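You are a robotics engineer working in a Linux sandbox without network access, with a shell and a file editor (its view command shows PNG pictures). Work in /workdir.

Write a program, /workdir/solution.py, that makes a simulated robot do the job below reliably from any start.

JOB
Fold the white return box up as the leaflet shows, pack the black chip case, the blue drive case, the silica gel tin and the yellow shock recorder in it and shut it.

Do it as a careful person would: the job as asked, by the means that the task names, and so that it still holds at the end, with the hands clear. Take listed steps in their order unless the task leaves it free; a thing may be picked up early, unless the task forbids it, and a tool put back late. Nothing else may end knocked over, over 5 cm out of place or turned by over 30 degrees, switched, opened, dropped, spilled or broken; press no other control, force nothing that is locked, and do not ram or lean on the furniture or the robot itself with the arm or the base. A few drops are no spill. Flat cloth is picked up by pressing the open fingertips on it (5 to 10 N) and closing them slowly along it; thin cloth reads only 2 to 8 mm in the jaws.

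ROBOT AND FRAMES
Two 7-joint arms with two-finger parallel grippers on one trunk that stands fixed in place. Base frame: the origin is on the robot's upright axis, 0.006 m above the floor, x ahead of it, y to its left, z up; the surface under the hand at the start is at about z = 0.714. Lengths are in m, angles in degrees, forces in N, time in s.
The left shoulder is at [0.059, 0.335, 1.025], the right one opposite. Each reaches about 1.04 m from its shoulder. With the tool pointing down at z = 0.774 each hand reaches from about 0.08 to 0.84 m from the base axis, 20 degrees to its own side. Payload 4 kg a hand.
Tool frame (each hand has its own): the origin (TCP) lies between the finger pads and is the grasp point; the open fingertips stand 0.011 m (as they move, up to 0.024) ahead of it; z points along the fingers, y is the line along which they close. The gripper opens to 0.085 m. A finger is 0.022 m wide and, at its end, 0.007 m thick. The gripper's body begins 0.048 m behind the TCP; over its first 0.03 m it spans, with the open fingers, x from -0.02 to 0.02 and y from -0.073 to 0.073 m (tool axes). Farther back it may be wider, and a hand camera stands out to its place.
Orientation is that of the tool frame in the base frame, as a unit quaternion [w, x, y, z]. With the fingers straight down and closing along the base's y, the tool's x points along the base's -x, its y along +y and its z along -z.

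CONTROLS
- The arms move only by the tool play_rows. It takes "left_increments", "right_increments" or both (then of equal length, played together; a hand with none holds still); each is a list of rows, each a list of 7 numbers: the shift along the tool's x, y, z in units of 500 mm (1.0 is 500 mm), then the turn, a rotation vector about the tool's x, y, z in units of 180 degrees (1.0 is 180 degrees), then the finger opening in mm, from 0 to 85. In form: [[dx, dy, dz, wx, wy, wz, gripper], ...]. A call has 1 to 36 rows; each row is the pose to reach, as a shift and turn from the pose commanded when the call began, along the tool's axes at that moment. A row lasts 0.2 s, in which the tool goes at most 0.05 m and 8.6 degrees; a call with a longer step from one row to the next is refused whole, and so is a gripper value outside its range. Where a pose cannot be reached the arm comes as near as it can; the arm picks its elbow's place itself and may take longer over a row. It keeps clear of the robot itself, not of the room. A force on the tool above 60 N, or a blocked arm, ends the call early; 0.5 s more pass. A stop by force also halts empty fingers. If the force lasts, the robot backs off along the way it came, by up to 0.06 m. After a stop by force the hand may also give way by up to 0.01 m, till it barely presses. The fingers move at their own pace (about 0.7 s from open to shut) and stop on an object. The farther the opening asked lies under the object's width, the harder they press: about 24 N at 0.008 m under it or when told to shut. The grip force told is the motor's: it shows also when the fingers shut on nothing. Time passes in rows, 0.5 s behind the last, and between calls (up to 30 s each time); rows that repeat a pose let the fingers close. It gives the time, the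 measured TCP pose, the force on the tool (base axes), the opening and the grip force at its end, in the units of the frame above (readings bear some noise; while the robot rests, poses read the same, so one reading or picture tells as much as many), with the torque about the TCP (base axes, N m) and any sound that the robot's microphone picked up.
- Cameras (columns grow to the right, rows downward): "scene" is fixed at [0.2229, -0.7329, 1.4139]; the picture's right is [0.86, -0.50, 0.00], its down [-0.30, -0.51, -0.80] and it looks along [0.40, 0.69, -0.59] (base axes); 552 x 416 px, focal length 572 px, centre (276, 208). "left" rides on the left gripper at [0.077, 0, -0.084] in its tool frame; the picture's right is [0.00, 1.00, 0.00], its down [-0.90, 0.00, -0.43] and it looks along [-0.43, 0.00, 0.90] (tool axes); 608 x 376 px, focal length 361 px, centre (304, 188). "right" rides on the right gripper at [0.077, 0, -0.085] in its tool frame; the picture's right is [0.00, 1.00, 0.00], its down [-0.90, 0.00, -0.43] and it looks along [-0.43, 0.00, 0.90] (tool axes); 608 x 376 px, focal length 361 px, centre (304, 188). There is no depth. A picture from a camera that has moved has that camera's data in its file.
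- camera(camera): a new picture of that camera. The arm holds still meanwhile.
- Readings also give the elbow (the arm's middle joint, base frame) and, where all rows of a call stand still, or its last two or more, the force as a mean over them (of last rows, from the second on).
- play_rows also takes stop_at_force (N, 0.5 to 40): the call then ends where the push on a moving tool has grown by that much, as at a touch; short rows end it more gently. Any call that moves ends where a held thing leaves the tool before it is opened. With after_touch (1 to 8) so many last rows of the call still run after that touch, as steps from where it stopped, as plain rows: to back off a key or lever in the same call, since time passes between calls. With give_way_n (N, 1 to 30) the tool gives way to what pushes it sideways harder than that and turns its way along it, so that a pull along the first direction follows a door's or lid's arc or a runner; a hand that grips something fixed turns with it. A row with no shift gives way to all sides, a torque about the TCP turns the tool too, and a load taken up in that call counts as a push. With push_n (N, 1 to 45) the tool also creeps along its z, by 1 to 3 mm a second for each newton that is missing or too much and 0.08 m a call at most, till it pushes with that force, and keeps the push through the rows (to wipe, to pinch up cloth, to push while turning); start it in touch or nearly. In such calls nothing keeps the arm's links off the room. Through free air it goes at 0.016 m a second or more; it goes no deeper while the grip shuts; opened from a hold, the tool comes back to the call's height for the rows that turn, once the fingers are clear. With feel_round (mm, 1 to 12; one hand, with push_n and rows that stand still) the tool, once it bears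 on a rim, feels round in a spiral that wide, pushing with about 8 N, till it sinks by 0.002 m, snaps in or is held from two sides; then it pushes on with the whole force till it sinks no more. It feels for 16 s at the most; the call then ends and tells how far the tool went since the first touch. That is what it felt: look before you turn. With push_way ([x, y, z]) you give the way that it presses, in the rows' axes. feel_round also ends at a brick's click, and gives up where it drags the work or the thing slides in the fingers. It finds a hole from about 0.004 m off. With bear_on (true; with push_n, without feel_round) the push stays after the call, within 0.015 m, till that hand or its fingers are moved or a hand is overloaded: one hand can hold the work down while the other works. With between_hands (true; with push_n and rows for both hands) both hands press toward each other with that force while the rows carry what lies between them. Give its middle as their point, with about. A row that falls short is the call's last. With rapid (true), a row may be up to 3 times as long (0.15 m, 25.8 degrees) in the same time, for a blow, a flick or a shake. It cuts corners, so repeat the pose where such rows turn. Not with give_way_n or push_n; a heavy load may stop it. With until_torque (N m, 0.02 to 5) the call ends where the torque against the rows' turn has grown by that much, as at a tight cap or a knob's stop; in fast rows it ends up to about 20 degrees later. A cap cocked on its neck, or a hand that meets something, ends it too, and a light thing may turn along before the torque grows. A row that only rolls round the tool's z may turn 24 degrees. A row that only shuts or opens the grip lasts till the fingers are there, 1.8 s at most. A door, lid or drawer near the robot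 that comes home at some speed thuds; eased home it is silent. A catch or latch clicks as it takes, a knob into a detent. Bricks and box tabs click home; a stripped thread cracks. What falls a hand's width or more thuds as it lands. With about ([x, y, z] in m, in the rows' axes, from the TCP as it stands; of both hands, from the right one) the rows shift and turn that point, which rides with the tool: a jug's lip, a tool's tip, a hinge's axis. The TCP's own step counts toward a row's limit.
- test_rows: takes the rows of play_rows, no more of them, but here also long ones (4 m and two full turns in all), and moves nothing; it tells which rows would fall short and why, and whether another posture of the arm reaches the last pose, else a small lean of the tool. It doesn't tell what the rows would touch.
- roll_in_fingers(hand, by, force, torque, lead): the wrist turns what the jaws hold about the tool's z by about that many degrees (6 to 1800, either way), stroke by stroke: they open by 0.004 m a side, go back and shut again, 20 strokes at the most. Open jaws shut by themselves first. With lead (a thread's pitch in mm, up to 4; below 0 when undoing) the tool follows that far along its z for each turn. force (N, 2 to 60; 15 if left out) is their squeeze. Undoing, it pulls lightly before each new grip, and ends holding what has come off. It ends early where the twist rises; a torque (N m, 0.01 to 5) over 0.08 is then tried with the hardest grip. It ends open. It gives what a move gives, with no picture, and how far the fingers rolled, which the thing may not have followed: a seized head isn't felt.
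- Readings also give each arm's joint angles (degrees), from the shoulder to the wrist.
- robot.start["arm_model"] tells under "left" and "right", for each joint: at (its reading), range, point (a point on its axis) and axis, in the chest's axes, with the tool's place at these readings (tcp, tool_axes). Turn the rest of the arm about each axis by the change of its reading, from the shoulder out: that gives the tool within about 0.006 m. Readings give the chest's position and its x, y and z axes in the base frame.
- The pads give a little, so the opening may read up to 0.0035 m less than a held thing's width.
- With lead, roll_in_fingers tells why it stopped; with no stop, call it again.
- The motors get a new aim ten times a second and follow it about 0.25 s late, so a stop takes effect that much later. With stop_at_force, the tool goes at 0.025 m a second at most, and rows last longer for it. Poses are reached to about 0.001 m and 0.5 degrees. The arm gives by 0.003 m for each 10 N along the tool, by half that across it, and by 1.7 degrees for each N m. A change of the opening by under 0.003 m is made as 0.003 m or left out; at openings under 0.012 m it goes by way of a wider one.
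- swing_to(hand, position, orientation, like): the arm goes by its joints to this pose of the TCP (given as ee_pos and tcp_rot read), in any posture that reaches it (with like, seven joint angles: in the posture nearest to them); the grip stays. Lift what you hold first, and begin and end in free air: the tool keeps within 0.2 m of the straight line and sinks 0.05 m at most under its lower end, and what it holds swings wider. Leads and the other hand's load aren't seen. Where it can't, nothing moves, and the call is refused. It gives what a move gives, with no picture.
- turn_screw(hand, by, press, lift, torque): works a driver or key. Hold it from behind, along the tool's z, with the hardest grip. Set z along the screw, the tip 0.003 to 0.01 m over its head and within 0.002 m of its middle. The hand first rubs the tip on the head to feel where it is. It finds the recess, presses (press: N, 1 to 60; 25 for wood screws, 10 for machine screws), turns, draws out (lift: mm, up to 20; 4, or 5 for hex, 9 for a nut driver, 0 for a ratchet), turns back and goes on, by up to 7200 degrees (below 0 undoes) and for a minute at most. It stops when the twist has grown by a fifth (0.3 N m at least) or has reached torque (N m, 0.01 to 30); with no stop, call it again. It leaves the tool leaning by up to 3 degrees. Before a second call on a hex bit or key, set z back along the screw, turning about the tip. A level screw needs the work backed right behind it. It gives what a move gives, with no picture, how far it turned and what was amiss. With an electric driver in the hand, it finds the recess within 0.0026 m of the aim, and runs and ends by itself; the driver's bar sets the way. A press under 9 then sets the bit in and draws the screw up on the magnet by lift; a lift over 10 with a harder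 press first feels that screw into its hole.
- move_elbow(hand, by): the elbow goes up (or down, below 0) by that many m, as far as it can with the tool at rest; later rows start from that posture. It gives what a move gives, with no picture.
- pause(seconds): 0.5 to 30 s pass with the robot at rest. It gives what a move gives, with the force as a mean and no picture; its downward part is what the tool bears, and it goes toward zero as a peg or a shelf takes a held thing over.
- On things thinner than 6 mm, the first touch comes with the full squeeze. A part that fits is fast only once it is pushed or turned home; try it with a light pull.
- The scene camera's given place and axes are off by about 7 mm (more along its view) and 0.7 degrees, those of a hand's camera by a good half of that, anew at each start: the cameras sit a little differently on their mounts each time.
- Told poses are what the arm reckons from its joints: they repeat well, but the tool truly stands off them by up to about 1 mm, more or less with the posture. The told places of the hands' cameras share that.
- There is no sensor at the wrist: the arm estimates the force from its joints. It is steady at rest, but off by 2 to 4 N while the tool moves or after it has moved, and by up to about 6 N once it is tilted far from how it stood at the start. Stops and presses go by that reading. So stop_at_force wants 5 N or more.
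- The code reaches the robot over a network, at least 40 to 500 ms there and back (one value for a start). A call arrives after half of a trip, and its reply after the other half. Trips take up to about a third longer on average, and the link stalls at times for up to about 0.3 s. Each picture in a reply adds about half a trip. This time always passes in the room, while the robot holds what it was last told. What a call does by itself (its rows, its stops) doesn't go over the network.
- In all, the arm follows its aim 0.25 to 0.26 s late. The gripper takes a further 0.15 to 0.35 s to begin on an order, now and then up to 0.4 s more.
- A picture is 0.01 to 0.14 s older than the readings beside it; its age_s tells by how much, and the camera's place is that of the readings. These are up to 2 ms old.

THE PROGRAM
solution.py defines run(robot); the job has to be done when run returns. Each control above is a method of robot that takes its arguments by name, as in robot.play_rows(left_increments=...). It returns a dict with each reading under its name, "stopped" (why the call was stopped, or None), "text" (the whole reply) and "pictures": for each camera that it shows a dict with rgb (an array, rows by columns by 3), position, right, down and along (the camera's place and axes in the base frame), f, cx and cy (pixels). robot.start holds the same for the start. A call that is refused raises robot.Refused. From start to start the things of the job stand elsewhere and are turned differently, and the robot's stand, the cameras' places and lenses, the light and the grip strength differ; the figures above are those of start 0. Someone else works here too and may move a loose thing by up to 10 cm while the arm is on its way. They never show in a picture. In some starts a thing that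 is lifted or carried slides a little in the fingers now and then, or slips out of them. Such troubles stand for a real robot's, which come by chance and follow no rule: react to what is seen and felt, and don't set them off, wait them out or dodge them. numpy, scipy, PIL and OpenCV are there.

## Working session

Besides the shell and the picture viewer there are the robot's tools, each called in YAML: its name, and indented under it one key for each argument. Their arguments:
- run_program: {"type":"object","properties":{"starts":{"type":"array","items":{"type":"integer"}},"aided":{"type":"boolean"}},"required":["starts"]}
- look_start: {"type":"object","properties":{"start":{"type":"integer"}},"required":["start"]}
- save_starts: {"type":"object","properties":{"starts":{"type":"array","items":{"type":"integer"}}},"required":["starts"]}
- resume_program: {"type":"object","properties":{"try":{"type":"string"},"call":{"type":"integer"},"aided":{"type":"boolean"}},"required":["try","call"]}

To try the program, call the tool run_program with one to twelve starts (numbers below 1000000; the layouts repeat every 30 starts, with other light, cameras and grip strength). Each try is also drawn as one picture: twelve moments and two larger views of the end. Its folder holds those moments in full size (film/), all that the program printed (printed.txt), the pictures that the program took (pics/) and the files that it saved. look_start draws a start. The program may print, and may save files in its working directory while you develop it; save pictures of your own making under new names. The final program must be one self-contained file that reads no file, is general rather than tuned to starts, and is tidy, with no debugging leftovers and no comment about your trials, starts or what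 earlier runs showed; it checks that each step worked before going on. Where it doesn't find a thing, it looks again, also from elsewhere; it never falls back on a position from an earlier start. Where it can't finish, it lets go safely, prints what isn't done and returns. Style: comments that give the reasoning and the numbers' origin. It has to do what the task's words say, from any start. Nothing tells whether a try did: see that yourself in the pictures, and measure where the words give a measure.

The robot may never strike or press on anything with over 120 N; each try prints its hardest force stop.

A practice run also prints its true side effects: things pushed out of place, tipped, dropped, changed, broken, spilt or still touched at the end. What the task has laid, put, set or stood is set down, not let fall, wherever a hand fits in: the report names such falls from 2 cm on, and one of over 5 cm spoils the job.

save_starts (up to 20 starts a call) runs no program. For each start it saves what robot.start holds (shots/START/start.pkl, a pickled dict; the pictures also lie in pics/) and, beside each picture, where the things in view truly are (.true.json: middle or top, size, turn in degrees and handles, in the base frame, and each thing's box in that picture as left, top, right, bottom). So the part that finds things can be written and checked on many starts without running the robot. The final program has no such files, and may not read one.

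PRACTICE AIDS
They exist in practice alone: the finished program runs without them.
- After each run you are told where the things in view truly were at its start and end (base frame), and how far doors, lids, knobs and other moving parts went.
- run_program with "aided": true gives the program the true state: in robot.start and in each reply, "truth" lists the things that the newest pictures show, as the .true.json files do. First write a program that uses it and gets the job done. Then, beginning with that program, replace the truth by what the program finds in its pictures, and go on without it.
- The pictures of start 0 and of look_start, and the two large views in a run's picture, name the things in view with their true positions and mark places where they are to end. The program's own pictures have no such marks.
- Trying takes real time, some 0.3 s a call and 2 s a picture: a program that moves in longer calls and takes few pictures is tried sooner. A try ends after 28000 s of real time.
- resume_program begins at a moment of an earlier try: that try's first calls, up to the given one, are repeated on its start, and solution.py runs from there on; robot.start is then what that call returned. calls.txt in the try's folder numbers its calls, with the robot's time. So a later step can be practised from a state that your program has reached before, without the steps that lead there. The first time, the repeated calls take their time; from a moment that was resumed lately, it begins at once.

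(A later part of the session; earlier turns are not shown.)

```bash
cd /workdir && cat src/c_scene.py src/d_arms.py
```

```text
# -------------------------------------------------------- the parts, the table

# face: rectangles (colour, length, width, shift across), each painted over the one before
Part = namedtuple('Part', 'length width round face')
PART_HEIGHT = 17
PARTS = {
    'black chip case': Part(51, 51, False, [('dark', 51, 51, 0), ('light', 37, 32, 0), ('red', 37, 6, 13)]),
    'blue drive case': Part(68, 32, False, [('plain', 76, 40, 0), ('blue', 68, 32, 0), ('plain', 51, 23, 0)]),
    'silica gel tin': Part(46, 46, True, [('plain', 38, 30, 0), ('orange', 30, 19, 0)]),
    'yellow shock recorder': Part(60, 36, False,
                                  [('plain', 68, 44, 0), ('yellow', 60, 36, 0), ('plain', 43, 21, 0)]),
}
HUES = {'red': (2, 10), 'orange': (19, 11), 'yellow': (44, 12), 'blue': (224, 20)}
Sighting = namedtuple('Sighting', 'score at yaw')


def level_square(middle, half, step):
    ticks = steps(-half, half, step)
    return middle + grid(ticks, ticks, [0]).reshape(len(ticks), len(ticks), 3)


def colours_of(rgb, step):
    """For each colour's name, how well each pixel (step mm wide) answers to it, from 0 to 1."""
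    hue, saturation, value = cv2.split(cv2.cvtColor(rgb + 10, cv2.COLOR_RGB2HSV))
    # Glare pales a colour but leaves the difference between its channels.
    vivid = np.clip(np.maximum((saturation - 0.24) / 0.2, (saturation * value - 25) / 20), 0, 1)
    colours = {name: vivid * np.clip(2.5 - 2 * abs(wrap(hue - middle)) / width, 0, 1)
               for name, (middle, width) in HUES.items()}
    light = np.clip((value / ndimage.maximum_filter(value, int(30 / step)) - 0.45) / 0.2, 0, 1)
    return {**colours, 'plain': 1 - vivid, 'light': light * (1 - vivid), 'dark': 1 - light}


def match_face(part, view, middle, half, step, yaws):
    """The best sighting of the part's top in a level square round middle."""
    points = level_square(middle, half, step)
    rgb, seen = view.from_above(points)
    colours = colours_of(rgb, step)
    best = Sighting(0, middle, 0)
    for yaw in yaws:
        along, across, _ = np.moveaxis(level_square(0, 42, step) @ turn(Z, yaw), 2, 0)
        taken, score = np.zeros(along.shape, bool), 1
        for colour, length, width, shift in part.face[::-1]:
            zone = (abs(along) < length / 2) & (abs(across - shift) < width / 2) & ~taken
            taken |= zone
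            score = score * abs(cv2.filter2D(colours[colour] * seen, -1, zone / zone.sum(),
                                             borderType=cv2.BORDER_CONSTANT)) ** (1 / len(part.face))
        if score.max() > best.score:
            best = Sighting(score.max(), points.reshape(-1, 3)[score.argmax()], yaw)
    return best


def find_part(part, views, middle, half):
    """Where the views show the part's top, which is level with middle; None if nowhere."""
    sightings = []
    for view in views:
        rough = match_face(part, view, middle, half, 3, range(0, 360, 15))
        sightings.append(match_face(part, view, rough.at, 54, 1, rough.yaw + steps(-12, 12, 2)))
    best = max(sightings, key=lambda sighting: sighting.score)
    return best if best.score > 0.66 else None


class Table:
    """The table's near and left edges, and whatever else lies on it round the flat blank."""

    STEP = 3
    DEPTH = 700     # measured in pictures; a raised board stands over the far edge

    def __init__(self, box, views, sightings):
        self.points = level_square(box.origin, 600, self.STEP)
        flat = self.points.reshape(-1, 3)
        known = box.hides(box.origin + 1e6 * Z, flat).reshape(self.points.shape[:2])
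        known = ndimage.binary_dilation(known, iterations=3)
        pictures = [view.from_above(self.points) for view in views]
        pictures = [(rgb, seen & ~known) for rgb, seen in pictures]
        self.edges = self.find_edges(box, pictures)
        for sighting in sightings:
            known |= np.linalg.norm((self.points - sighting.at)[..., :2], axis=2) < 60
        top = (self.margin(self.points) > 25) & ~known
        taken = np.zeros(top.shape, bool)
        for rgb, seen in pictures:
            grey = rgb.mean(2)
            unlike = (colours_of(rgb, self.STEP)['plain'] < 0.3) | (grey > 1.6 * np.median(grey[seen & top]))
            taken |= ndimage.binary_opening(unlike & seen & top, iterations=3)
        self.free = self.STEP * ndimage.distance_transform_edt(~taken)

    def find_edges(self, box, pictures):
        """(outward normal, distance) of two white rims at right angles to each other."""
        ridges = []
        for rgb, seen in pictures:
            bright = np.log(rgb.mean(2) + 5)
            ridge = bright - ndimage.grey_opening(bright, 9)
            ridges.append(self.points[(ridge > 0.15) & ndimage.binary_erosion(seen, iterations=2)])
        ridges = np.concatenate(ridges) - box.origin

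        def best_line(angle):
            normal = turn(Z, angle) @ X
            counts, limits = np.histogram(ridges @ normal, steps(0, 600, 2))
            counts = np.convolve(counts, [-0.5] * 6 + [1] * 6 + [-0.5] * 6, 'same')
            return counts.max(), (normal, box.origin @ normal + limits[counts.argmax()] + 6)

        corners = [(best_line(angle + 90), best_line(angle + 180))
                   for angle in box['yaw'] + steps(-45, 45, 0.5)]
        return [edge for _, edge in max(corners, key=lambda pair: pair[0][0] + pair[1][0])]

    def margin(self, points):
        """How far the points lie inside the table's edges."""
        return np.min([distance - points @ normal for normal, distance in self.edges], 0)

    def short_of_board(self, points):
        normal, distance = self.edges[1]
        return self.DEPTH - (distance - points @ normal)

    def brink(self, points):
        """From 0 to 1, how likely a fingertip set down just outside these points slips off the table."""
        return np.interp(self.margin(points), [-14, -6, 16, 24], [0, 1, 1, 0])

    def clearance(self, points):
        """How far the points lie from things that are not part of the job."""
        cells = np.rint((points - self.points[0, 0])[..., :2] / self.STEP).astype(int)
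        return self.free[tuple(np.moveaxis(np.clip(cells, 0, len(self.free) - 1), -1, 0))]


# ------------------------------------------------------------------- the arms

SHOULDER = {hand: vec(59, 335 * k, 1025) for hand, k in SIDE.items()}
WRIST = 310                 # from the TCP back to the wrist, by the arm's model
REACH = 235, 720            # from the shoulder to the wrist, with the elbow folded and nearly straight
CAMERA = vec(77, 0, -84)    # the hand's camera in tool axes
CAMERA_TILT = 25.5


def wrist_of(pose):
    return backed(pose, WRIST).tcp


def stretch(hand, pose):
    return np.linalg.norm(wrist_of(pose) - SHOULDER[hand])


def in_reach(hand, pose):
    return REACH[0] < stretch(hand, pose) < REACH[1]


def strain(hand, wrists):
    """How far these places of the wrist lie outside easy reach, or too near the trunk."""
    distance = np.linalg.norm(wrists - SHOULDER[hand], axis=-1)
    spare = np.minimum(distance - REACH[0] - 5, REACH[1] - distance)
    return excess(25 - spare) / 2 + 6 * excess(10 - spare) + excess(220 - wrists[..., 0])


def lean_and_roll(hand, pose, last_joint=0):
    """The tool's lean as a rotation vector, and its camera's heading once it stands upright.

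    The last joint ends where the camera points at the elbow, about 20 degrees
    outside the shoulder, so the heading is counted from the opposite side.
    """
    lean = unit(np.cross(-Z, pose.R[:, 2])) * np.arccos(np.clip(-pose.R[2, 2], -1, 1))
    near = heading(pose.tcp - SHOULDER[hand]) - (20 + last_joint) * SIDE[hand]
    return lean, near + wrap(heading(pose.R[:, 0] @ cv2.Rodrigues(lean)[0]) - near)


def crossing(hand, first, last, last_joint):
    """Poses along a straight line, rolling the way that the last joint allows."""
    (lean, roll), (last_lean, last_roll) = lean_and_roll(hand, first, last_joint), lean_and_roll(hand, last)
    count = 2 + int(max(abs(last_roll - roll) / 45, np.linalg.norm(last.tcp - first.tcp) / 50))
    return [Pose(first.tcp + t * (last.tcp - first.tcp),
                 cv2.Rodrigues(lean + t * (last_lean - lean))[0]
                 @ turn(Z, roll + t * (last_roll - roll)) @ tool(X),
                 last.grip if t else first.grip) for t in np.linspace(0, 1, count)]


class Arms:
    """Moves the hands.  `at` holds their measured poses, `aim` the commanded ones.

    The arms are soft (about 2 N a mm downward), so a steady push is an aim
    that lies some millimetres inside the work.
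    """

    def __init__(self, robot):
        self.robot, self.clicks = robot, 0
        self.take(robot.start)
        self.aim = dict(self.at)

    def take(self, reply):
        self.at = {hand: Pose(1000 * np.array(reply[hand + '_ee_pos']),
                              Rotation.from_quat(np.roll(reply[hand + '_tcp_rot'], -1)).as_matrix(),
                              np.clip(1000 * reply[hand + '_gripper_width'], 0, OPEN))
                   for hand in HANDS}
        self.force = {hand: np.array(reply[hand + '_wrist_force']) for hand in HANDS}
        self.joints = {hand: reply[hand + '_joint angles'] for hand in HANDS}
        self.elbow = {hand: 1000 * np.array(reply[hand + '_elbow']) for hand in HANDS}
        self.clicks += reply['text'].count('click')

    def is_twisted(self, hand):
        """Whether the elbow has sunk below the shoulder, or the wrist has flipped over."""
        return self.elbow[hand][2] < SHOULDER[hand][2] - 25 or self.joints[hand][5] < -45

    def adopt(self, hand):
        self.aim[hand] = opened(self.at[hand], self.aim[hand].grip)

    def rows(self, paths):
        def row(aim, pose):
            return vec(*(pose.tcp - aim.tcp) @ aim.R / 500, *rotation_vector(aim.R.T @ pose.R) / 180,
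                       pose.grip).tolist()

        return {hand + '_increments': [row(self.aim[hand], pose) for pose in path[:36]]
                for hand, path in paths.items()}

    def can(self, hand, path):
        sample = [path[int(k)] for k in np.unique(np.linspace(0, len(path) - 1, 36).round())]
        return 'fall short' not in self.robot.test_rows(**self.rows({hand: sample}))['text']

    def fill_in(self, paths, step):
        """The paths cut into rows of at most step mm and 8 degrees, in time with each other."""
        filled = {hand: [self.aim[hand]] for hand in paths}
        for goals in zip(*paths.values()):
            legs = [(path, path[-1], goal, rotation_vector(path[-1].R.T @ goal.R))
                    for path, goal in zip(filled.values(), goals)]
            count = 1 + int(max(max(np.linalg.norm(goal.tcp - first.tcp) / step, np.linalg.norm(swing) / 8)
                                for _, first, goal, swing in legs))
            for path, first, goal, swing in legs:
                path += [Pose(first.tcp + t * (goal.tcp - first.tcp),
                              first.R @ turn(swing, t * np.linalg.norm(swing)), goal.grip)
                         for t in np.arange(1, count + 1) / count]
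        return {hand: path[1:] for hand, path in filled.items()}

    def move(self, paths, step=40, carrying=False, **options):
        """Moves the hands through their paths, at most step mm in each 0.2 s.

        The robot also reports a lost load when card slides off an empty
        finger, which is a failure only when something is being carried.
        A stop takes the push off both hands, so the idle one has to press anew.
        """
        while all(paths.values()):
            paths = self.fill_in(paths, step)
            reply = self.robot.play_rows(**self.rows(paths), **options)
            self.take(reply)
            trouble = reply['stopped'] or ('out of reach' if 'out of reach' in reply['text'] else '')
            row = re.search(r'row (\d+)', trouble)
            done = int(row.group(1)) if row else 36
            idle = {hand: [aim] for hand, aim in self.aim.items() if hand not in paths}
            self.aim.update({hand: path[:done][-1] for hand, path in paths.items()})
            if trouble:
                for hand in HANDS if reply['stopped'] else paths:
                    self.adopt(hand)
                if carrying or 'left the tool' not in trouble:
                    raise Failed(trouble) if reply['stopped'] else OutOfReach(trouble)
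                if idle:
                    self.move(idle, 5)
            paths = {hand: path[done - bool(trouble):] for hand, path in paths.items()}

    def grip(self, hand, width):
        self.move({hand: [opened(self.aim[hand], width)] * 3})

    def holds(self, hand):
        return self.at[hand].grip > self.aim[hand].grip + 1.5

    def bear(self, hand, force, free):
        """Shifts the aim till the work pushes back with that force; `free` was read out of touch."""
        for _ in range(3):
            lacking = force - (self.force[hand] - free)
            if np.linalg.norm(lacking) > 5:
                self.move({hand: [shifted(self.aim[hand], -lacking * [0.6, 0.6, 0.4])]}, 4)
            if self.force[hand][2] - free[2] < 0.4 * force[2]:
                raise Failed(f'the {hand} fingertips do not bear on the card')

    def swing(self, hand, pose):
        """Goes to the pose in a posture with the elbow high."""
        self.take(self.robot.swing_to(
            hand=hand, position=(pose.tcp / 1000).tolist(), like=[-20, 25, -50, 65, 20, 80, 50],
            orientation=np.roll(Rotation.from_matrix(pose.R).as_quat(), 1).tolist()))
        self.adopt(hand)

    def wait(self, seconds):
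        self.take(self.robot.pause(seconds=seconds))
```

```bash
cd /workdir && cat src/e_bench.py; cat src/z_run.py
```

```text
# ------------------------------------------------- looking and getting about

class Bench:
    """What is known about the table, the box and the parts, and how the hands get about there."""

    def __init__(self, robot):
        self.robot, self.arms = robot, Arms(robot)
        self.mounts = self.box = self.table = self.holder = None
        self.parts, self.packed, self.locked = {}, {}, {}

    def toward_shoulder(self, hand, point=0 * X):
        """The level direction from a point to the hand's shoulder, both in the box frame."""
        return unit(level(self.box.to_box(SHOULDER[hand]) - point))

    def route(self, hand, pose):
        """Up, across at the lowest height that clears the card, and down to the pose."""
        for height in self.box['z'] + steps(90, 330, 40):
            ends = [shifted(end, excess(height - tip_of(end)[2]) * Z) for end in (self.arms.aim[hand], pose)]
            across = crossing(hand, *ends, self.arms.joints[hand][-1])
            if self.box.gap(across) > 15:
                break
        return across + [pose]

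    def approach(self, hand, plans):
        """Takes the hand to the start of the first plan that the arm can follow, and returns it.

        A plan is a list of paths.  An elbow that has drifted may rule them all
        out; then the arm takes a fresh posture high above the card and tries again.
        """
        plans = [plan for plan in plans if all(in_reach(hand, pose) for pose in sum(plan, []))]
        for afresh in (self.arms.is_twisted(hand), True):
            if afresh and plans:
                self.unwind(hand)
            for plan in plans:
                route = self.route(hand, plan[0][0])
                if self.arms.can(hand, route + sum(plan, [])):
                    try:
                        self.arms.move({hand: route})
                    except OutOfReach:
                        break
                    self.arms.adopt(hand)
                    return plan
        raise Failed(f'the {hand} arm cannot get there')

    def unwind(self, hand):
        k, aim, height = SIDE[hand], self.arms.aim[hand], self.box.rim()[:, 0, 2].max() + 110
        self.arms.move({hand: [shifted(aim, excess(height - aim.tcp[2]) * Z)]})
        self.arms.swing(hand, Pose(vec(450, 300 * k, height + 60), tool(-k * Y, 20 * k * Y), aim.grip))

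    def release(self):
        """Takes the holding finger off the floor, gently so that the card doesn't jump."""
        if self.holder:
            hand, self.holder = self.holder, None
            self.arms.move({hand: [opened(shifted(self.arms.at[hand], 8 * Z), 0)]}, 7)
            self.park(hand)

    def park(self, hand, *points):
        """Puts the hand on its own side of the box, 300 mm from the points where the other one will go."""
        k = SIDE[hand]
        spots = [vec(x, self.box['y'] + k * y, self.box['z'] + 240)
                 for y in (260, 200, 330, 400, 470, 540) for x in (420, 500, 340)]
        spots.sort(key=lambda spot: max((excess(300 - np.linalg.norm(level(spot - point))) for point in points),
                                        default=0))
        self.approach(hand, ([[Pose(spot, tool(-k * Y, 20 * k * Y), self.arms.aim[hand].grip)]] for spot in spots[:6]))

    def hold(self, hand, spot, brace):
        """Pins the floor to the table with one shut hand.

        It presses with 40 N, and with 8 N toward `brace`, from where the other hand will push.
        """
        def plans():
            for lean in (0, -12, -24, 12):
                for camera in (-side, side):
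                    R = tool(camera, 24 * side + lean * X)
                    poses = [self.box.pose(spot + (CARD + dip(R) + z) * Z, R) for z in (12, 0, -8)]
                    yield [poses[:1], poses[1:]]

        arms, side = self.arms, SIDE[hand] * Y
        if self.holder != OTHER[hand]:
            self.park(OTHER[hand])
        self.release()
        _, press = self.approach(hand, plans())
        free = arms.force[hand]
        arms.move({hand: press}, 6)
        self.holder = hand
        arms.bear(hand, 38 * Z - 8 * self.box.R @ brace, free)
        self.box['z'] = tip_of(arms.at[hand])[2] - dip(press[0].R) - CARD + 0.6

    def picture(self, hand):
        return View(self.robot.camera(camera=hand)['pictures'][hand], hand, self.arms.at, self.mounts[hand])

    def view(self, hand, target, offset, rolls=(0, 30, -30, 60, 90, 135)):
        """A picture of the target from `offset` away (box frame), or from as near there as can be."""
        def plans():
            for way in (0, 60, 120, 200):
                eye = target + offset + way * home
                along = unit(target - eye)
                for roll in rolls:
                    side = turn(Z, roll * SIDE[hand]) @ (-SIDE[hand] * Y)
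                    up = unit(side - along * (side @ along))
                    R = self.box.R @ np.column_stack([up, np.cross(along, up), along]) @ turn(Y, CAMERA_TILT)
                    pose = Pose(self.box.to_base(eye) - R @ CAMERA, R, OPEN)
                    if self.box.gap([pose]) > 20:
                        yield [[pose]]

        home = self.toward_shoulder(hand, target + offset)
        self.approach(hand, plans())
        return self.picture(hand)

    def locate(self, views, *unsure):
        """Fits the box to the views, first near its known place and then within 110 mm of it.

        Each of `unsure` gives the ranges of creases that have moved and are searched together.
        """
        moved = [name for ranges in unsure for name in ranges]
        sure = [name for name in PANELS if not any(name in carried_by(crease) for crease in moved)]
        near, wide = [(15, 15, 4, 9, 2), (1.5, 5, 0.6, 5, 1.2)], [(110, 37, 30, 25, 4)]
        best, found = FOUND, None
        for searches, panels in ((near, PANELS), (wide + near, sure), (wide + near, PANELS)):
            box = self.box
            for span, count, swing, turns, blur in searches:
                around = grid(*[np.linspace(-span, span, count)] * 2, np.linspace(-swing, swing, turns))
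                box = search_place(box, views, box.place + around, blur, panels)
            for ranges in unsure:
                box = search_angles(box, views, ranges, sum((carried_by(name, moved) for name in ranges), []))
            bent = {name: 5 if name in moved else 2 for name in CREASES
                    if abs(box[name]) > 5 and name not in self.locked}
            box = fit(box, views, {'x': 5, 'y': 5, 'yaw': 2, **bent})
            if support(box, views) > best:
                best, found = support(box, views), box
            if best > SURE:
                break
        self.box = found or self.box
        return bool(found)

    def look(self, hand, target, offset, *unsure):
        """Looks at the box; where that fails, again from high over the whole of it."""
        first = self.view(hand, target, offset)
        if not (self.locate([first], *unsure)
                or self.locate([first, self.view(hand, 50 * X, vec(-40, 60 * SIDE[hand], 400))], *unsure)):
            raise Failed('the box is not found')
        return first

    def expect(self, name, low, high):
        if not low <= self.box[name] <= high:
            raise Failed(f'the {name} stands at {self.box[name]:.0f} degrees')

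    def note_parts(self, views):
        """Notes where the parts are, and tells which ones the views show."""
        sightings = {name: find_part(part, views, self.box.origin + PART_HEIGHT * Z, 480)
                     for name, part in PARTS.items()}
        seen = {name: sighting for name, sighting in sightings.items() if sighting}
        self.parts.update(seen)
        return seen

    def lies_on(self, name, panel):
        """Whether the part lies on that panel, which is flat on the table."""
        outline, at = PANELS[panel].outline, level(self.box.to_box(self.parts[name].at))
        return ((outline.min(0) <= at) & (at <= outline.max(0))).all()

    def gap_to_parts(self, points, names=PARTS):
        """How far the points lie, seen from above, from the nearest of these parts."""
        gaps = np.full(points.shape[:-1], 1000.0)
        for name, sighting in self.parts.items():
            if name in names:
                off = abs((points - sighting.at) @ turn(Z, sighting.yaw))[..., :2] - vec(*PARTS[name][:2]) / 2
                gaps = np.minimum(gaps, np.linalg.norm(excess(off), axis=-1) - excess(-off.max(-1)))
        return gaps

    def crowding(self, pose, but):
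        """How near the hand comes to the card, the other parts and whatever else is on the table.

        The heights of those other things aren't known, so they count less higher up.
        """
        balls, radii = hand_balls(pose, with_body=True)
        heights, gaps = balls[:, 2] - radii - self.box['z'], self.gap_to_parts(balls, set(PARTS) - {but})
        return (excess(6 - self.box.gap([pose]))
                + excess(6 + radii - gaps)[heights < PART_HEIGHT + 6].max(initial=0)
                + (excess(radii - self.table.clearance(balls)) * np.interp(heights, [30, 60], [1, 0.1])).max())

    def cost_of_places(self, places, wrists, overhang):
        """How badly each place (x, y, yaw) suits the box, counting the way there.

        `wrists` tells for each hand where in the box frame its wrist has to get to.
        """
        rim = self.box.to_box(self.box.rim()[::9, 0])
        cost = 0.1 * np.linalg.norm((places - self.box.place) * [1, 1, 2], axis=1)
        cost += 4 * excess(-overhang - self.table.margin(placed(PANELS['floor'].outline, places)).min(1))
        cost += 2 * excess(20 - self.table.short_of_board(placed(rim, places)).min(1))
        for share in (1 / 3, 2 / 3, 1):
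            points = placed(rim, self.box.place + share * (places - self.box.place))
            cost += 10 * excess(15 * share - self.table.clearance(points).min(1))
        return cost + sum(strain(hand, placed(points, places) + self.box['z'] * Z).max(1)
                          for hand, points in wrists.items())


# -------------------------------------------------------------------- the job

ATTEMPTS = 4
# The leaflet's order, with the packing before the lid comes up.  Each step starts from a
# fresh look or a firm grip and checks its own result, so it can be tried again as it is.
STEPS = [
    ('finding the flat box', find_blank),
    ('folding the right side', fold_side, 'right'),
    ('folding the left side', fold_side, 'left'),
    ('folding the left ears', fold_ears, 'left'),
    ('folding the right ears', fold_ears, 'right'),
    ('raising the front wall', raise_front),
    ('locking the front wall', lock_front),
    *((f'packing the {name}', pack, name) for name in PARTS),
    ('raising the back wall and the lid', raise_lid),
    ('folding the wings and the flap', bend_wings_and_flap),
    ('shutting the lid', shut_lid),
]


def let_go(bench):
    """Takes all push off the hands, opens them if they grip, and draws them back."""
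    arms, bench.holder = bench.arms, None
    arms.move({hand: [opened(arms.at[hand], arms.aim[hand].grip)] for hand in HANDS}, 5)
    for hand in HANDS:
        if 1.5 < arms.at[hand].grip < 24 or arms.holds(hand):
            arms.grip(hand, min(arms.at[hand].grip + 20, OPEN))
        if bench.box and bench.box.gap([arms.at[hand]]) < 40:
            arms.move({hand: [backed(arms.aim[hand], 60)]}, 15)
    if bench.box:
        for hand in HANDS:
            bench.park(hand)


def attempt(bench, step, *details):
    """Runs the step and tells whether it worked."""
    try:
        step(bench, *details)
        return True
    except (Failed, bench.robot.Refused) as trouble:
        print('Trouble:', trouble)
        return False


def work(bench, todo):
    """Goes through the steps, letting go of everything after each failed attempt."""
    for k, (name, *step) in enumerate(todo):
        for _ in range(ATTEMPTS):
            if attempt(bench, *step):
                break
            attempt(bench, let_go)
        else:
            print('Not done:', ', '.join(name for name, *_ in todo[k:]))
            return
    print('The box is folded, packed and shut.')


def run(robot):
    work(Bench(robot), STEPS)
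```

```bash
cd /workdir && cat src/f_tray.py
```

```text
# ---------------------------------------------------------- finding the blank

def search_blank(bench, x, y, yaws):
    """Searches two pictures from 0.55 m over the table, one on each side of (x, y), for the flat blank."""
    for hand, k in SIDE.items():
        R = tool(-k * Y, CAMERA_TILT * k * Y)
        bench.arms.swing(hand, Pose(vec(x, y + 180 * k, TABLE + 556) - R @ CAMERA, R, OPEN))
    views = [bench.picture(hand) for hand in HANDS]
    places = grid(x + steps(-225, 225, 15), y + steps(-255, 330, 15), yaws)
    box = search_place(Box.flat(x=0, y=0, z=TABLE + CARD, yaw=0), views, places, 7,
                       index=np.flatnonzero(RIM_INNER & (RIM_CREASE == ''))[::3])
    box = search_place(box, views, box.place + grid(steps(-15, 15, 3), steps(-15, 15, 3), steps(-5, 5, 1)), 3)
    return box, views


def find_blank(bench):
    """Finds the blank, the table and the parts, and how the hand cameras really sit."""
    free = {'x': 20, 'y': 20, 'z': 20, 'yaw': 5}
    # First with the lid pointing away from the robot, then from elsewhere and turned any way.
    for x, y, yaws in ((530, 50, (-60, 110)), (450, 130, (-180, 175)), (560, -50, (-180, 175))):
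        bench.mounts = {hand: np.zeros(6) for hand in HANDS}
        mounts = list(bench.mounts.values())
        box, high = search_blank(bench, x, y, steps(*yaws, 5))
        box = fit(box, high, free, (8, 5, 3, 2), mounts)
        if support(box, high) > FOUND:
            break
    else:
        raise Failed('the flat box is not found')
    bench.box = box
    # Near views with the cameras turned another way tell their shifts from their tilts.
    near = [bench.view(hand, vec(50, 0, 0), box.R.T @ vec(0, 110 * k, 290), rolls)
            for hand, k in SIDE.items() for rolls in ((150, 120, 90, 60), (-30, 0, 30))]
    bench.box = fit(box, high + near, free, (6, 3, 2, 2), mounts)
    if min(support(bench.box, [view]) for view in near) < FOUND:
        raise Failed('the box has moved')
    bench.note_parts(high)
    bench.table = Table(bench.box, high, bench.parts.values())


def plan_shift(bench):
    """The shift that puts the floor on the table and within reach, and the parts that lie in its way.

    A part is in the way if the blank would push it, or leave less than 18 mm for a fingertip.
    """
    wrists = {'left': [(130, 150, 350), (0, 215, 330), (-120, 168, 345)],
              'right': [(60, -220, 335), (70, -140, 335), (-100, -215, 320), (-240, 0, 330)]}
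    shifts = grid(steps(-144, 144, 8), steps(-144, 144, 8), [0])
    places = bench.box.place + shifts
    costs = bench.cost_of_places(places, wrists, -12) + 6 * shifts.any(1)
    # The right hand reaches that far only by leaning, and works better upright.
    upright = placed([(130, -150, 350), (140, -70, 350), (0, -215, 330)], places) + bench.box['z'] * Z
    costs += excess(np.linalg.norm(upright - SHOULDER['right'], axis=2).max(1) - 700) / 2
    for name, edge in EDGES.items():
        if bench.box[name] < 20:
            spots = edge.at(0) + np.outer([-40, 0, 40], np.cross(edge.outward, Z))
            costs += 30 * bench.table.brink(placed(spots, places)).min(1)
    card = np.concatenate([bench.box.but(dict.fromkeys(CREASES, 0)).rim()[::6, 0],
                           bench.box.to_base(grid([-30, 30], [-35, 35], [0]))])
    in_way = {name: np.any([bench.gap_to_parts(card + share * shifts[:, None], [name]).min(1) < 18 * share
                            for share in steps(0.2, 1, 0.2)], 0)
              for name in bench.parts if not bench.lies_on(name, 'lid')}
    best = np.argmin(costs + 15 * sum(in_way.values()))
    return shifts[best], [name for name, blocked in in_way.items() if blocked[best]]


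def shift_blank(bench):
    """Where the blank lies badly, clears its way and slides it under one finger."""
    shift, in_way = plan_shift(bench)
    for _ in PARTS:
        if in_way:
            set_aside(bench, *in_way)
            shift, in_way = plan_shift(bench)
    if in_way:
        raise Failed(f'the {in_way[0]} is in the way')
    if shift.any():
        bench.hold('left', 40 * X, bench.box.R.T @ unit(shift))
        arms = bench.arms
        before, pressed = tip_of(arms.at['left']), arms.aim['left']
        arms.move({'left': [shifted(pressed, 8 * Z), shifted(pressed, shift + 8 * Z)]}, 10)
        slid = level(tip_of(arms.at['left']) - before)
        bench.parts.update({name: sighting._replace(at=sighting.at + slid)
                            for name, sighting in bench.parts.items() if bench.lies_on(name, 'lid')})
        bench.box['x'], bench.box['y'], _ = bench.box.origin + slid
        bench.release()


# ------------------------------------------------------------ walls and ears

def pad_press(angle):
    """How far a pad aims into an edge that it lifts: the flatter the card, the more friction it needs."""
    return np.interp(angle, [20, 60, 90], [17, 7, 0])


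class Edge:
    """The free edge of a panel with a level crease, worked with the pad of one open finger."""

    GRIP = 30

    def __init__(self, crease, outward, width):
        self.crease, self.outward, self.width = crease + CARD / 2 * Z, outward, width

    def at(self, angle, beyond=0):
        return self.crease + (self.width + beyond) * arc(self.outward, angle)

    def catch(self):
        """The fingertip slides along the table until its pad presses on the edge with about 20 N."""
        return [level(self.at(0, beyond)) + z * Z for beyond, z in ((6, -2), (-20, -2), (-20, 0))]

    def scoop(self, lift):
        """Friction lifts the edge; let go, it stays some 8 degrees up and a fingertip fits under it."""
        up = [self.at(a, -20) for a in [*steps(3, lift, 7), lift, lift, lift, lift]]
        down = [self.at(35, -3), self.at(22, 3), self.at(15, 8)]
        return up + down + [level(self.at(0, beyond)) - Z for beyond in (8, -17)]

    def behind(self, angle):
        """The fingertip's place when the pad has pushed the edge round to this angle."""
        return (self.at(angle) - 10 * arc(self.outward, max(angle, 90))
                - self.outward * pad_press(angle))

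    def plans(self, bench, hand, paths):
        """The paths at those spots along the edge where the finger has room on the table."""
        def crowding(shift):
            finger = self.at(0, 15) + np.outer(shift + vec(-11, 0, 11), along)
            return (excess(16 - bench.gap_to_parts(bench.box.to_base(finger)).min())
                    + 10 * bench.table.brink(bench.box.to_base(self.at(0) + shift * along)))

        along = np.cross(self.outward, Z)
        along *= np.sign(along @ bench.toward_shoulder(hand, self.at(0)))
        ways = grid([0, 20, -20, 40, -40, 60, -60], [0, 10, 20, 30, -15], [-1, 1])
        for shift, lean, camera in sorted(ways, key=lambda w: 4 * crowding(w[0]) + abs(w[0]) / 8 + abs(w[1])):
            R = turn(np.cross(Z, along), lean) @ tool(camera * along, 10 * self.outward)
            aside = np.sign(R[:, 1] @ self.outward) * self.GRIP / 2
            yield [[bench.box.pose(point + shift * along + dip(R) * Z, R, self.GRIP, aside) for point in path]
                   for path in paths]


EDGES = {'left side': Edge(HALF_Y * Y, Y, WALL), 'right side': Edge(-HALF_Y * Y, -Y, WALL),
         'front wall': Edge(-(HALF_X + WALL + WALL_TOP / 2) * X, -X, INNER_WALL + WALL_TOP / 2)}


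def come_down(bench, hand, plans):
    """Like approach, but it makes sure that the fingers have not come down on something."""
    free = bench.arms.force[hand][2]
    plan = bench.approach(hand, plans)
    if bench.arms.force[hand][2] - free > 9:
        raise Failed(f'something is under the {hand} hand')
    return plan


def look_at_half(bench, hand):
    view = bench.look(hand, vec(0, 130 * SIDE[hand], 0), vec(0, 20 * SIDE[hand], 300), {hand + ' side': (0, 112)},
                      {hand + ' front ear': (-50, 110)}, {hand + ' back ear': (-50, 110)})
    bench.note_parts([view])


def fold_side(bench, hand):
    """Bends one side wall to 165 degrees for 10 s, from where it springs back to upright."""
    name, outward, arms = hand + ' side', SIDE[hand] * Y, bench.arms
    edge = EDGES[name]
    shift_blank(bench)
    bench.hold(OTHER[hand], -32 * outward, outward)
    look_at_half(bench, hand)
    angle = bench.box[name]
    beside = edge.at(angle) + 7 * outward + (8 if angle < 20 else -10) * Z
    _, scoop, bend, ease = come_down(bench, hand, edge.plans(bench, hand, [
        [beside], edge.catch() + edge.scoop(55) if angle < 20 else [],
        [edge.behind(a) for a in steps(max(angle, 14), 165, 8)],
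        [edge.behind(a) for a in steps(165, 66, 17)] + [edge.at(66, 20)]]))
    arms.move({hand: scoop}, 5)
    arms.move({hand: bend}, 10)
    arms.wait(10)
    arms.move({hand: ease})
    bench.box[name] = 92
    look_at_half(bench, hand)
    bench.expect(name, 86, 112)


def bend_ear(bench, hand, end, angle, seconds):
    """Sweeps an ear inward with a shut fingertip, low down so as to spare the side's crease."""
    def outer(a):
        return vec(j * sin(a), k * cos(a), 0)

    def spot(R, a, gap=0):
        # A finger that leans over the ear meets its top edge, 35 mm higher, first.
        thickness = 11 * abs(outer(a) @ R[:, :2]).sum() + excess(35 * outer(a) @ R[:, 2] / -R[2, 2])
        return (vec(j * EAR_X, k * HALF_Y, 14) + np.interp(a, [30, 120], [50, 42]) * outer(a + 90)
                + (CARD / 2 + gap + thickness) * outer(a))

    def plans():
        # Up to 45 degrees, a push on the top edge would wedge the ear's foot against the card below.
        way = bench.toward_shoulder(hand, vec(j * 130, k * 100, 0))
        for a in (0, 45):
            way = unit(way + excess(-way @ outer(a)) * outer(a))
        for lean in (0, 10, 20, 30):
            for camera in (X, -X):
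                R = tool(camera, lean * way + 3 * outer(20))
                yield [[bench.box.pose(point, R) for point in path] for path in (
                    [spot(R, start, 8)], [spot(R, a) for a in steps(start, angle, 14)],
                    [spot(R, a) for a in steps(angle, 70, 20)] + [spot(R, 70) + 55 * Z])]

    name, k, j = f'{hand} {end} ear', SIDE[hand], 1 if end == 'back' else -1
    start = bench.box[name]
    _, bend, ease = come_down(bench, hand, plans())
    bench.arms.move({hand: bend})
    bench.arms.wait(seconds)
    bench.arms.move({hand: ease})
    bench.box[name] = 92


def straighten_side(bench, hand):
    """Bending its ears leaves a side leaning out by some 6 degrees: pushes it back upright."""
    def plans():
        for lean in (0, -12, -24):
            for camera in (X, -X):
                poses = [bench.box.pose(vec(0, SIDE[hand] * y, 35), tool(camera, lean * X)) for y in (132, 109)]
                yield [poses[:1], poses[1:] * 3 + poses[:1]]

    bench.arms.move({hand: bench.approach(hand, plans())[1]}, 6)


def fold_ears(bench, hand):
    """Folds both ears of one side in, just past square so that they don't push the walls out."""
    shift_blank(bench)
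    if bench.holder != OTHER[hand]:
        bench.hold(OTHER[hand], -32 * SIDE[hand] * Y, 0 * Y)
        look_at_half(bench, hand)
    for end, angle in (('front', 161), ('back', 165)):
        now = bench.box[f'{hand} {end} ear']
        if now < 88:
            bend_ear(bench, hand, end, angle, 5 if now < 60 else 15)
    straighten_side(bench, hand)
    look_at_half(bench, hand)
    bench.expect(hand + ' front ear', 80, 105)
    bench.expect(hand + ' back ear', 88, 108)


def inner_wall(wall, fold, distance, y=0):
    """A point on the front wall's inner leaf, with the wall and the leaf at these angles."""
    return (vec(-HALF_X, y, CARD / 2) + (WALL + WALL_TOP / 2) * arc(-X, wall)
            + distance * arc(-X, wall + fold))


def look_at_front(bench):
    view = bench.look('right', vec(-30, -20, 0), vec(-40, -130, 290),
                      {'front wall': (0, 96), 'inner wall': (-10, 100)})
    bench.note_parts([view])


def raise_front(bench):
    """Lifts the front wall by the edge of its inner leaf and holds it upright for 8 s."""
    def behind(wall, fold):
        return (inner_wall(wall, fold, edge.width) - 13 * arc(-X, max(wall + fold, 90))
                + X * pad_press(wall + fold))

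    arms, edge = bench.arms, EDGES['front wall']
    shift_blank(bench)
    bench.hold('left', vec(40, 10, 0), -X)
    look_at_front(bench)
    box = bench.box
    if box['front wall'] > 38:
        return
    free_edge = inner_wall(box['front wall'], box['wall top'] + box['inner wall'], edge.width)
    flat = free_edge[2] < 18
    angles = [(0, f) for f in steps(20, 50, 6)] + [(a, np.interp(a, [40, 90], [50, 36])) for a in steps(6, 90, 6)]
    _, scoop, lift, ease = come_down(bench, 'right', edge.plans(bench, 'right', [
        [edge.at(0, 7) + 8 * Z if flat else free_edge - vec(7, 0, 10)], edge.catch() + edge.scoop(65) if flat else [],
        [behind(*pair) for pair in angles if inner_wall(*pair, edge.width)[2] > free_edge[2]],
        [behind(a, np.interp(a, [40, 85], [20, 35])) for a in steps(85, 40, 8)] + [vec(-155, 0, 115)]]))
    arms.move({'right': scoop}, 5)
    arms.move({'right': lift}, 11)
    arms.wait(8)
    arms.move({'right': ease})
    bench.box.update({'front wall': 51, 'wall top': 7, 'inner wall': 10})
    look_at_front(bench)
    bench.expect('front wall', 38, 96)


def at_front(hand, leans=(0, -8, 8)):
    """Ways (y, tool axes) for a hand to stand over the front wall beside the other one."""
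    side = SIDE[hand] * Y
    for lean in leans:
        yield 55 * side[1], tool(side, 12 * side + lean * X)
        yield 45 * side[1], tool(-side, 30 * side + lean * X)


def roll_front(bench):
    """The right fingertips roll the inner leaf over the ears and down inside.

    A stage is the wall's angle, the leaf's angle and how far along the leaf they press.
    """
    def plans():
        points = [inner_wall(*stage) for stage in stages]
        for y, R in at_front('right', leans):
            yield [[box.pose(point + y * Y, R, 0, FINGER_THICKNESS * np.sign(R[0, 1]))
                    for point in [points[0] + vec(-20, 0, 45)] + points]]

    box = bench.box
    rising = steps(min(box['front wall'] - 6, 40), 88, 6)
    if box['wall top'] + box['inner wall'] < 60:
        # A short push close behind the top strip starts its outer crease, which would otherwise
        # leave all the bending to the inner one.  Pushed at its far end, the leaf bends both alike.
        leans = 0, -8, 8
        stages = [(a, np.interp(a, [40, 88], [20, 35]), np.interp(a, [64, 88], [36, 19])) for a in rising]
        stages += [(88, f, 17) for f in steps(45, 95, 10)] + [(88, 70, 22), (88, 60, 32)]
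        stages += [(88, f, np.interp(f, [60, 110], [41, 45])) for f in steps(60, 126, 6)]
    else:
        # With the leaf bent already, they push the wall itself and keep it up by rubbing over
        # its top, tilted like a ski so as not to catch in the creases.
        leans = -14, -8, 0
        stages = [(a, 0, -11) for a in rising] + [(88, 0, 3), (88, 62, 10)]
        stages += [(88, np.interp(d, [15, 45], [102, 126]), d) for d in steps(15, 45, 6)]
    bench.arms.move({'right': bench.approach('right', plans())[0]}, 12)
    if np.linalg.norm(bench.arms.at['right'].tcp - bench.arms.aim['right'].tcp) > 13:
        raise Failed('the inner leaf has not gone down')
    box.update({'front wall': 88, 'wall top': 70, 'inner wall': 68})


def squeeze_front(bench):
    """The left jaws straddle the wall and draw the inner leaf up to it.

    The outer pad first pushes the wall back to its place and then stays there.
    While the jaws are wide, their knuckles let in no more than 42 mm of the wall.
    """
    def plans():
        for y, R in at_front('left'):
            z = 15 + 2.7 * dip(R)
            stages = [(-118, 0, 85), (-88.5, 0, 66), (-88.5, 0, 52), (-88.5, 0, 40), (-88.5, 0, 28),
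                      (-88.5, 4, 20), (-88.5, 8, 11)]
            yield [[bench.box.pose(vec(-75.5, y, height), R, OPEN) for height in (75, z)],
                   [bench.box.pose(vec(pad + grip / 2, y, z - lower), R, grip)
                    for pad, lower, grip in stages for _ in range(2)]]

    down, squeeze = bench.approach('left', plans())
    bench.arms.move({'left': down}, 12)
    bench.arms.move({'left': squeeze}, 4)
    bench.arms.grip('left', 0)
    if not 7 < bench.arms.at['left'].grip < 26:
        raise Failed('the inner leaf has not come up to the wall')


def help_squeeze(bench):
    """Where the tabs drag on the floor, one pair of jaws is too weak: the right one joins in."""
    above, down = bench.approach('right', ([[bench.box.pose(vec(-82, y, z + dip(R)), R, 44) for z in (75, 8)]]
                                           for y, R in at_front('right')))[0]
    bench.arms.move({'right': [down]}, 12)
    for grip in (0, 0, 44):
        bench.arms.grip('right', grip)
    bench.arms.move({'right': [above]}, 15)


def press_tabs(bench):
    """Presses the inner leaf's tabs into the floor's slots.

    The slots are barely wider than the tabs, which stand over them when the left
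    jaws are about 10 mm apart.  The right fingers bear on the wall's top while
    the jaws stay there or pass there, with forces to suit soft and stiff card.
    """
    arms = bench.arms
    above, on_top = bench.approach('right', (
        [[bench.box.pose(vec(-83, -55, z), tool(camera, vec(lean, -6, 0))) for z in (100, 57)]]
        for lean in (0, -8, 8) for camera in (X, -X, -Y)))[0]
    arms.move({'right': [shifted(on_top, 8 * Z)]}, 20)
    free = arms.force['right']
    arms.move({'right': [shifted(on_top, -6 * Z)]}, 3)
    for width, force in ((10, 44), (13, 42), (13, 28), (10.6, 49), (13, 49), (13, 35)):
        arms.bear('right', 15 * Z, free)
        for grip in (0, width):
            arms.grip('left', grip)
        arms.bear('right', force * Z, free)
        for grip in (7, 0, 11):
            arms.grip('left', grip)
        if arms.clicks >= 2:
            break
    arms.grip('left', arms.at['left'].grip + 19)
    arms.bear('right', 47 * Z, free)
    arms.move({'left': [backed(arms.aim['left'], 70)]}, 12)
    arms.move({'right': [shifted(on_top, 5 * Z), above]}, 8)
    if arms.clicks < 2:
        raise Failed('the tabs have not clicked')


def lock_front(bench):
    """Folds the inner leaf down over the ears and locks it; each of its two tabs clicks."""
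    if bench.arms.clicks < 2:
        if not bench.holder:
            bench.box.update({'front wall': 50, 'wall top': 40, 'inner wall': 45})
            look_at_front(bench)
            bench.hold('left', vec(40, 10, 0), -X)
        roll_front(bench)
        bench.release()
        squeeze_front(bench)
        if bench.arms.at['left'].grip > 12:
            help_squeeze(bench)
        press_tabs(bench)
    bench.locked = dict.fromkeys(('front wall', 'wall top', 'inner wall', 'left front ear', 'right front ear'), 90)
    bench.box.update(bench.locked)
    bench.park('right')
    bench.look('left', vec(0, 0, 0), vec(0, 40, 300))
```

```bash
cd /workdir && cat src/g_pack.py
```

```text
# -------------------------------------------------------------------- packing
# The flap will sweep down to x = -60 and the wings to y = 92, so the parts keep inside that.

SPOTS = [(x, y, CARD) for x in (-28, 38) for y in (-39, 39)]
SPOTS_ON_LID = [(x, y, CARD) for x in (182, 260) for y in (-46, 46)]
OVER_THE_WALLS = 66 * Z
Way = namedtuple('Way', 'cost hand pick put')


def gripping(foot, closing, lean, width):
    """The hand round a part, closing along that heading and leaning across it."""
    camera = turn(Z, closing) @ Y
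    R = tool(camera, lean * camera)
    return Pose(foot + 12 * level(R[:, 2]) + (2.5 + dip(R)) * Z - tip_ahead(width) * R[:, 2], R, width)


def ways_to_carry(bench, name, spot):
    """The ways to take the part and set it down at that spot, best first."""
    def cost(hand, pose, play):
        return strain(hand, wrist_of(pose)) * 2 + bench.crowding(opened(pose, min(pose.grip + play, OPEN)), name)

    part, sighting, box = PARTS[name], bench.parts[name], bench.box
    on_card = bench.lies_on(name, 'floor') or bench.lies_on(name, 'lid')
    foot = level(sighting.at) + (box['z'] + CARD * on_card) * Z
    ways = []
    for hand in HANDS:
        for across, lean in grid(range(0, 360, 30 if part.round else 90), [0, -12, 12, -24, 24, -36]):
            pick = gripping(foot, sighting.yaw + across, lean, part.width if across % 180 else part.length)
            if not in_reach(hand, pick):
                continue
            picking = cost(hand, pick, 20) + abs(lean) / 6 + excess(pick.grip - 51) / 3 + 3 * (hand == 'left')
            for closing in range(0, 360, 90):
                put = gripping(box.to_base(spot), box['yaw'] + closing, lean, pick.grip)
                lengthwise = (closing - across) % 180 == 0
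                rolls = [lean_and_roll(hand, pose)[1] for pose in (pick, put)]
                ways.append(Way(picking + cost(hand, put, 8) + abs(rolls[1] - rolls[0]) / 60
                                + excess(np.abs(rolls).max() - 100) / 20
                                + lengthwise * excess(part.length - 51) * (1 if spot[0] < 0 else 0.2),
                                hand, pick, put))
    return sorted(ways, key=lambda way: way.cost)


def choose_spot(bench, name, others, spots):
    """The one of the spots for this part that leaves the best ones for the others."""
    if not spots:
        raise Failed(f'there is no room for the {name}')
    costs = [[min((way.cost for way in ways_to_carry(bench, part, spot)), default=1000) for spot in spots]
             for part in [name, *others][:len(spots)]]
    return spots[linear_sum_assignment(costs)[1][0]]


def survey(bench, name):
    """Looks at the box and the parts from high up, and from elsewhere until that part is seen."""
    last_seen = level(bench.box.to_box(bench.parts[name].at)) if name in bench.parts else -200 * Y
    for hand, target in (('right', 0.8 * last_seen), ('left', vec(0, -40, 0)), ('right', vec(-150, -150, 0)),
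                         ('right', vec(120, -200, 0)), ('right', vec(0, -320, 0))):
        bench.park(OTHER[hand], bench.box.to_base(target))
        known, view = bench.box, bench.view(hand, target, 430 * Z)
        moved = not bench.locate([view]) or np.linalg.norm(bench.box.place - known.place) > 7
        if moved:
            bench.look(hand, 0 * X, 300 * Z)
        else:
            bench.box = known   # the near view that this came from is the more exact one
        if name in bench.note_parts([view]):
            return
    raise Failed(f'the {name} is not found')


def look_at_part(bench, hand, name, foot):
    """Finds the part near that place and tells how far off it lies.

    It looks from where the hand is, and then from beside there, since a label may glare.
    """
    here = bench.arms.aim[hand]
    for aside in (0, 50, -50):
        if aside:
            bench.arms.move({hand: [shifted(here, 20 * Z), shifted(here, 20 * Z + aside * here.R[:, 1])]})
        sighting = find_part(PARTS[name], [bench.picture(hand)], foot + PART_HEIGHT * Z, 90)
        if aside:
            bench.arms.move({hand: [shifted(here, 20 * Z), here]})
        if sighting:
            bench.parts[name] = sighting
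            return level(sighting.at - foot)
    raise Failed(f'the {name} is not where it should be')


def carry(bench, name, spot):
    """Carries the part just over the walls and sets it down at that spot on the card."""
    def plan(way):
        pick, put, shut = way.pick, way.put, way.pick.grip - 8
        swing = lean_and_roll(hand, put)[1] - lean_and_roll(hand, pick)[1]
        wide = opened(pick, min(pick.grip + 20, OPEN))
        return [[shifted(wide, OVER_THE_WALLS)], [wide], [pick],
                [Pose(pick.tcp + t * level(put.tcp - pick.tcp) + OVER_THE_WALLS, turn(Z, t * swing) @ pick.R, shut)
                 for t in np.linspace(0, 1, 5)], [opened(put, shut)]]

    arms, planned, ways = bench.arms, bench.parts[name], ways_to_carry(bench, name, spot)
    if not ways:
        raise Failed(f'the {name} is out of reach')
    hand = ways[0].hand
    bench.park(OTHER[hand], planned.at, bench.box.to_base(spot), wrist_of(ways[0].pick), wrist_of(ways[0].put))
    _, (wide,), (pick,), across, down = bench.approach(hand, [plan(way) for way in ways[:20] if way.hand == hand])
    off = look_at_part(bench, hand, name, planned.at - PART_HEIGHT * Z)
    turned = not PARTS[name].round and abs(wrap(bench.parts[name].yaw - planned.yaw, 180)) > 10
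    if np.linalg.norm(off) > 10 or turned:
        raise Failed(f'the {name} has been moved')
    arms.move({hand: [shifted(wide, off + 25 * Z), shifted(wide, off)]}, 14)
    arms.grip(hand, across[0].grip)
    if not -5 < arms.at[hand].grip - pick.grip < 4:
        raise Failed(f'the {name} is not in the jaws')
    try:
        arms.move({hand: across}, 30, carrying=True)
        arms.move({hand: [shifted(down[0], 12 * Z), shifted(down[0], 6 * Z)] + down}, 20, carrying=True)
    except Failed:
        if arms.holds(hand):
            up = shifted(arms.aim[hand], (across[0].tcp - arms.aim[hand].tcp) * Z)
            arms.move({hand: [up, across[0], opened(pick, across[0].grip)]}, 12)
        raise
    arms.grip(hand, pick.grip + 8)
    arms.move({hand: [shifted(arms.aim[hand], 90 * Z)]}, 25)
    if np.linalg.norm(look_at_part(bench, hand, name, bench.box.to_base(spot))) > 10:
        raise Failed(f'the {name} is not in its place')


def set_aside(bench, name, *others):
    """Puts the part on the flat lid, where it is out of the way wherever the blank goes."""
    bench.release()
    survey(bench, name)
    if not bench.lies_on(name, 'lid'):
        free = [spot for spot in SPOTS_ON_LID if bench.gap_to_parts(bench.box.to_base(spot)) > 37]
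        carry(bench, name, choose_spot(bench, name, others, free))


def pack(bench, name):
    survey(bench, name)
    others = [other for other in bench.parts if other != name and other not in bench.packed]
    spot = choose_spot(bench, name, others, [spot for spot in SPOTS if spot not in bench.packed.values()])
    carry(bench, name, spot)
    bench.packed[name] = spot
```

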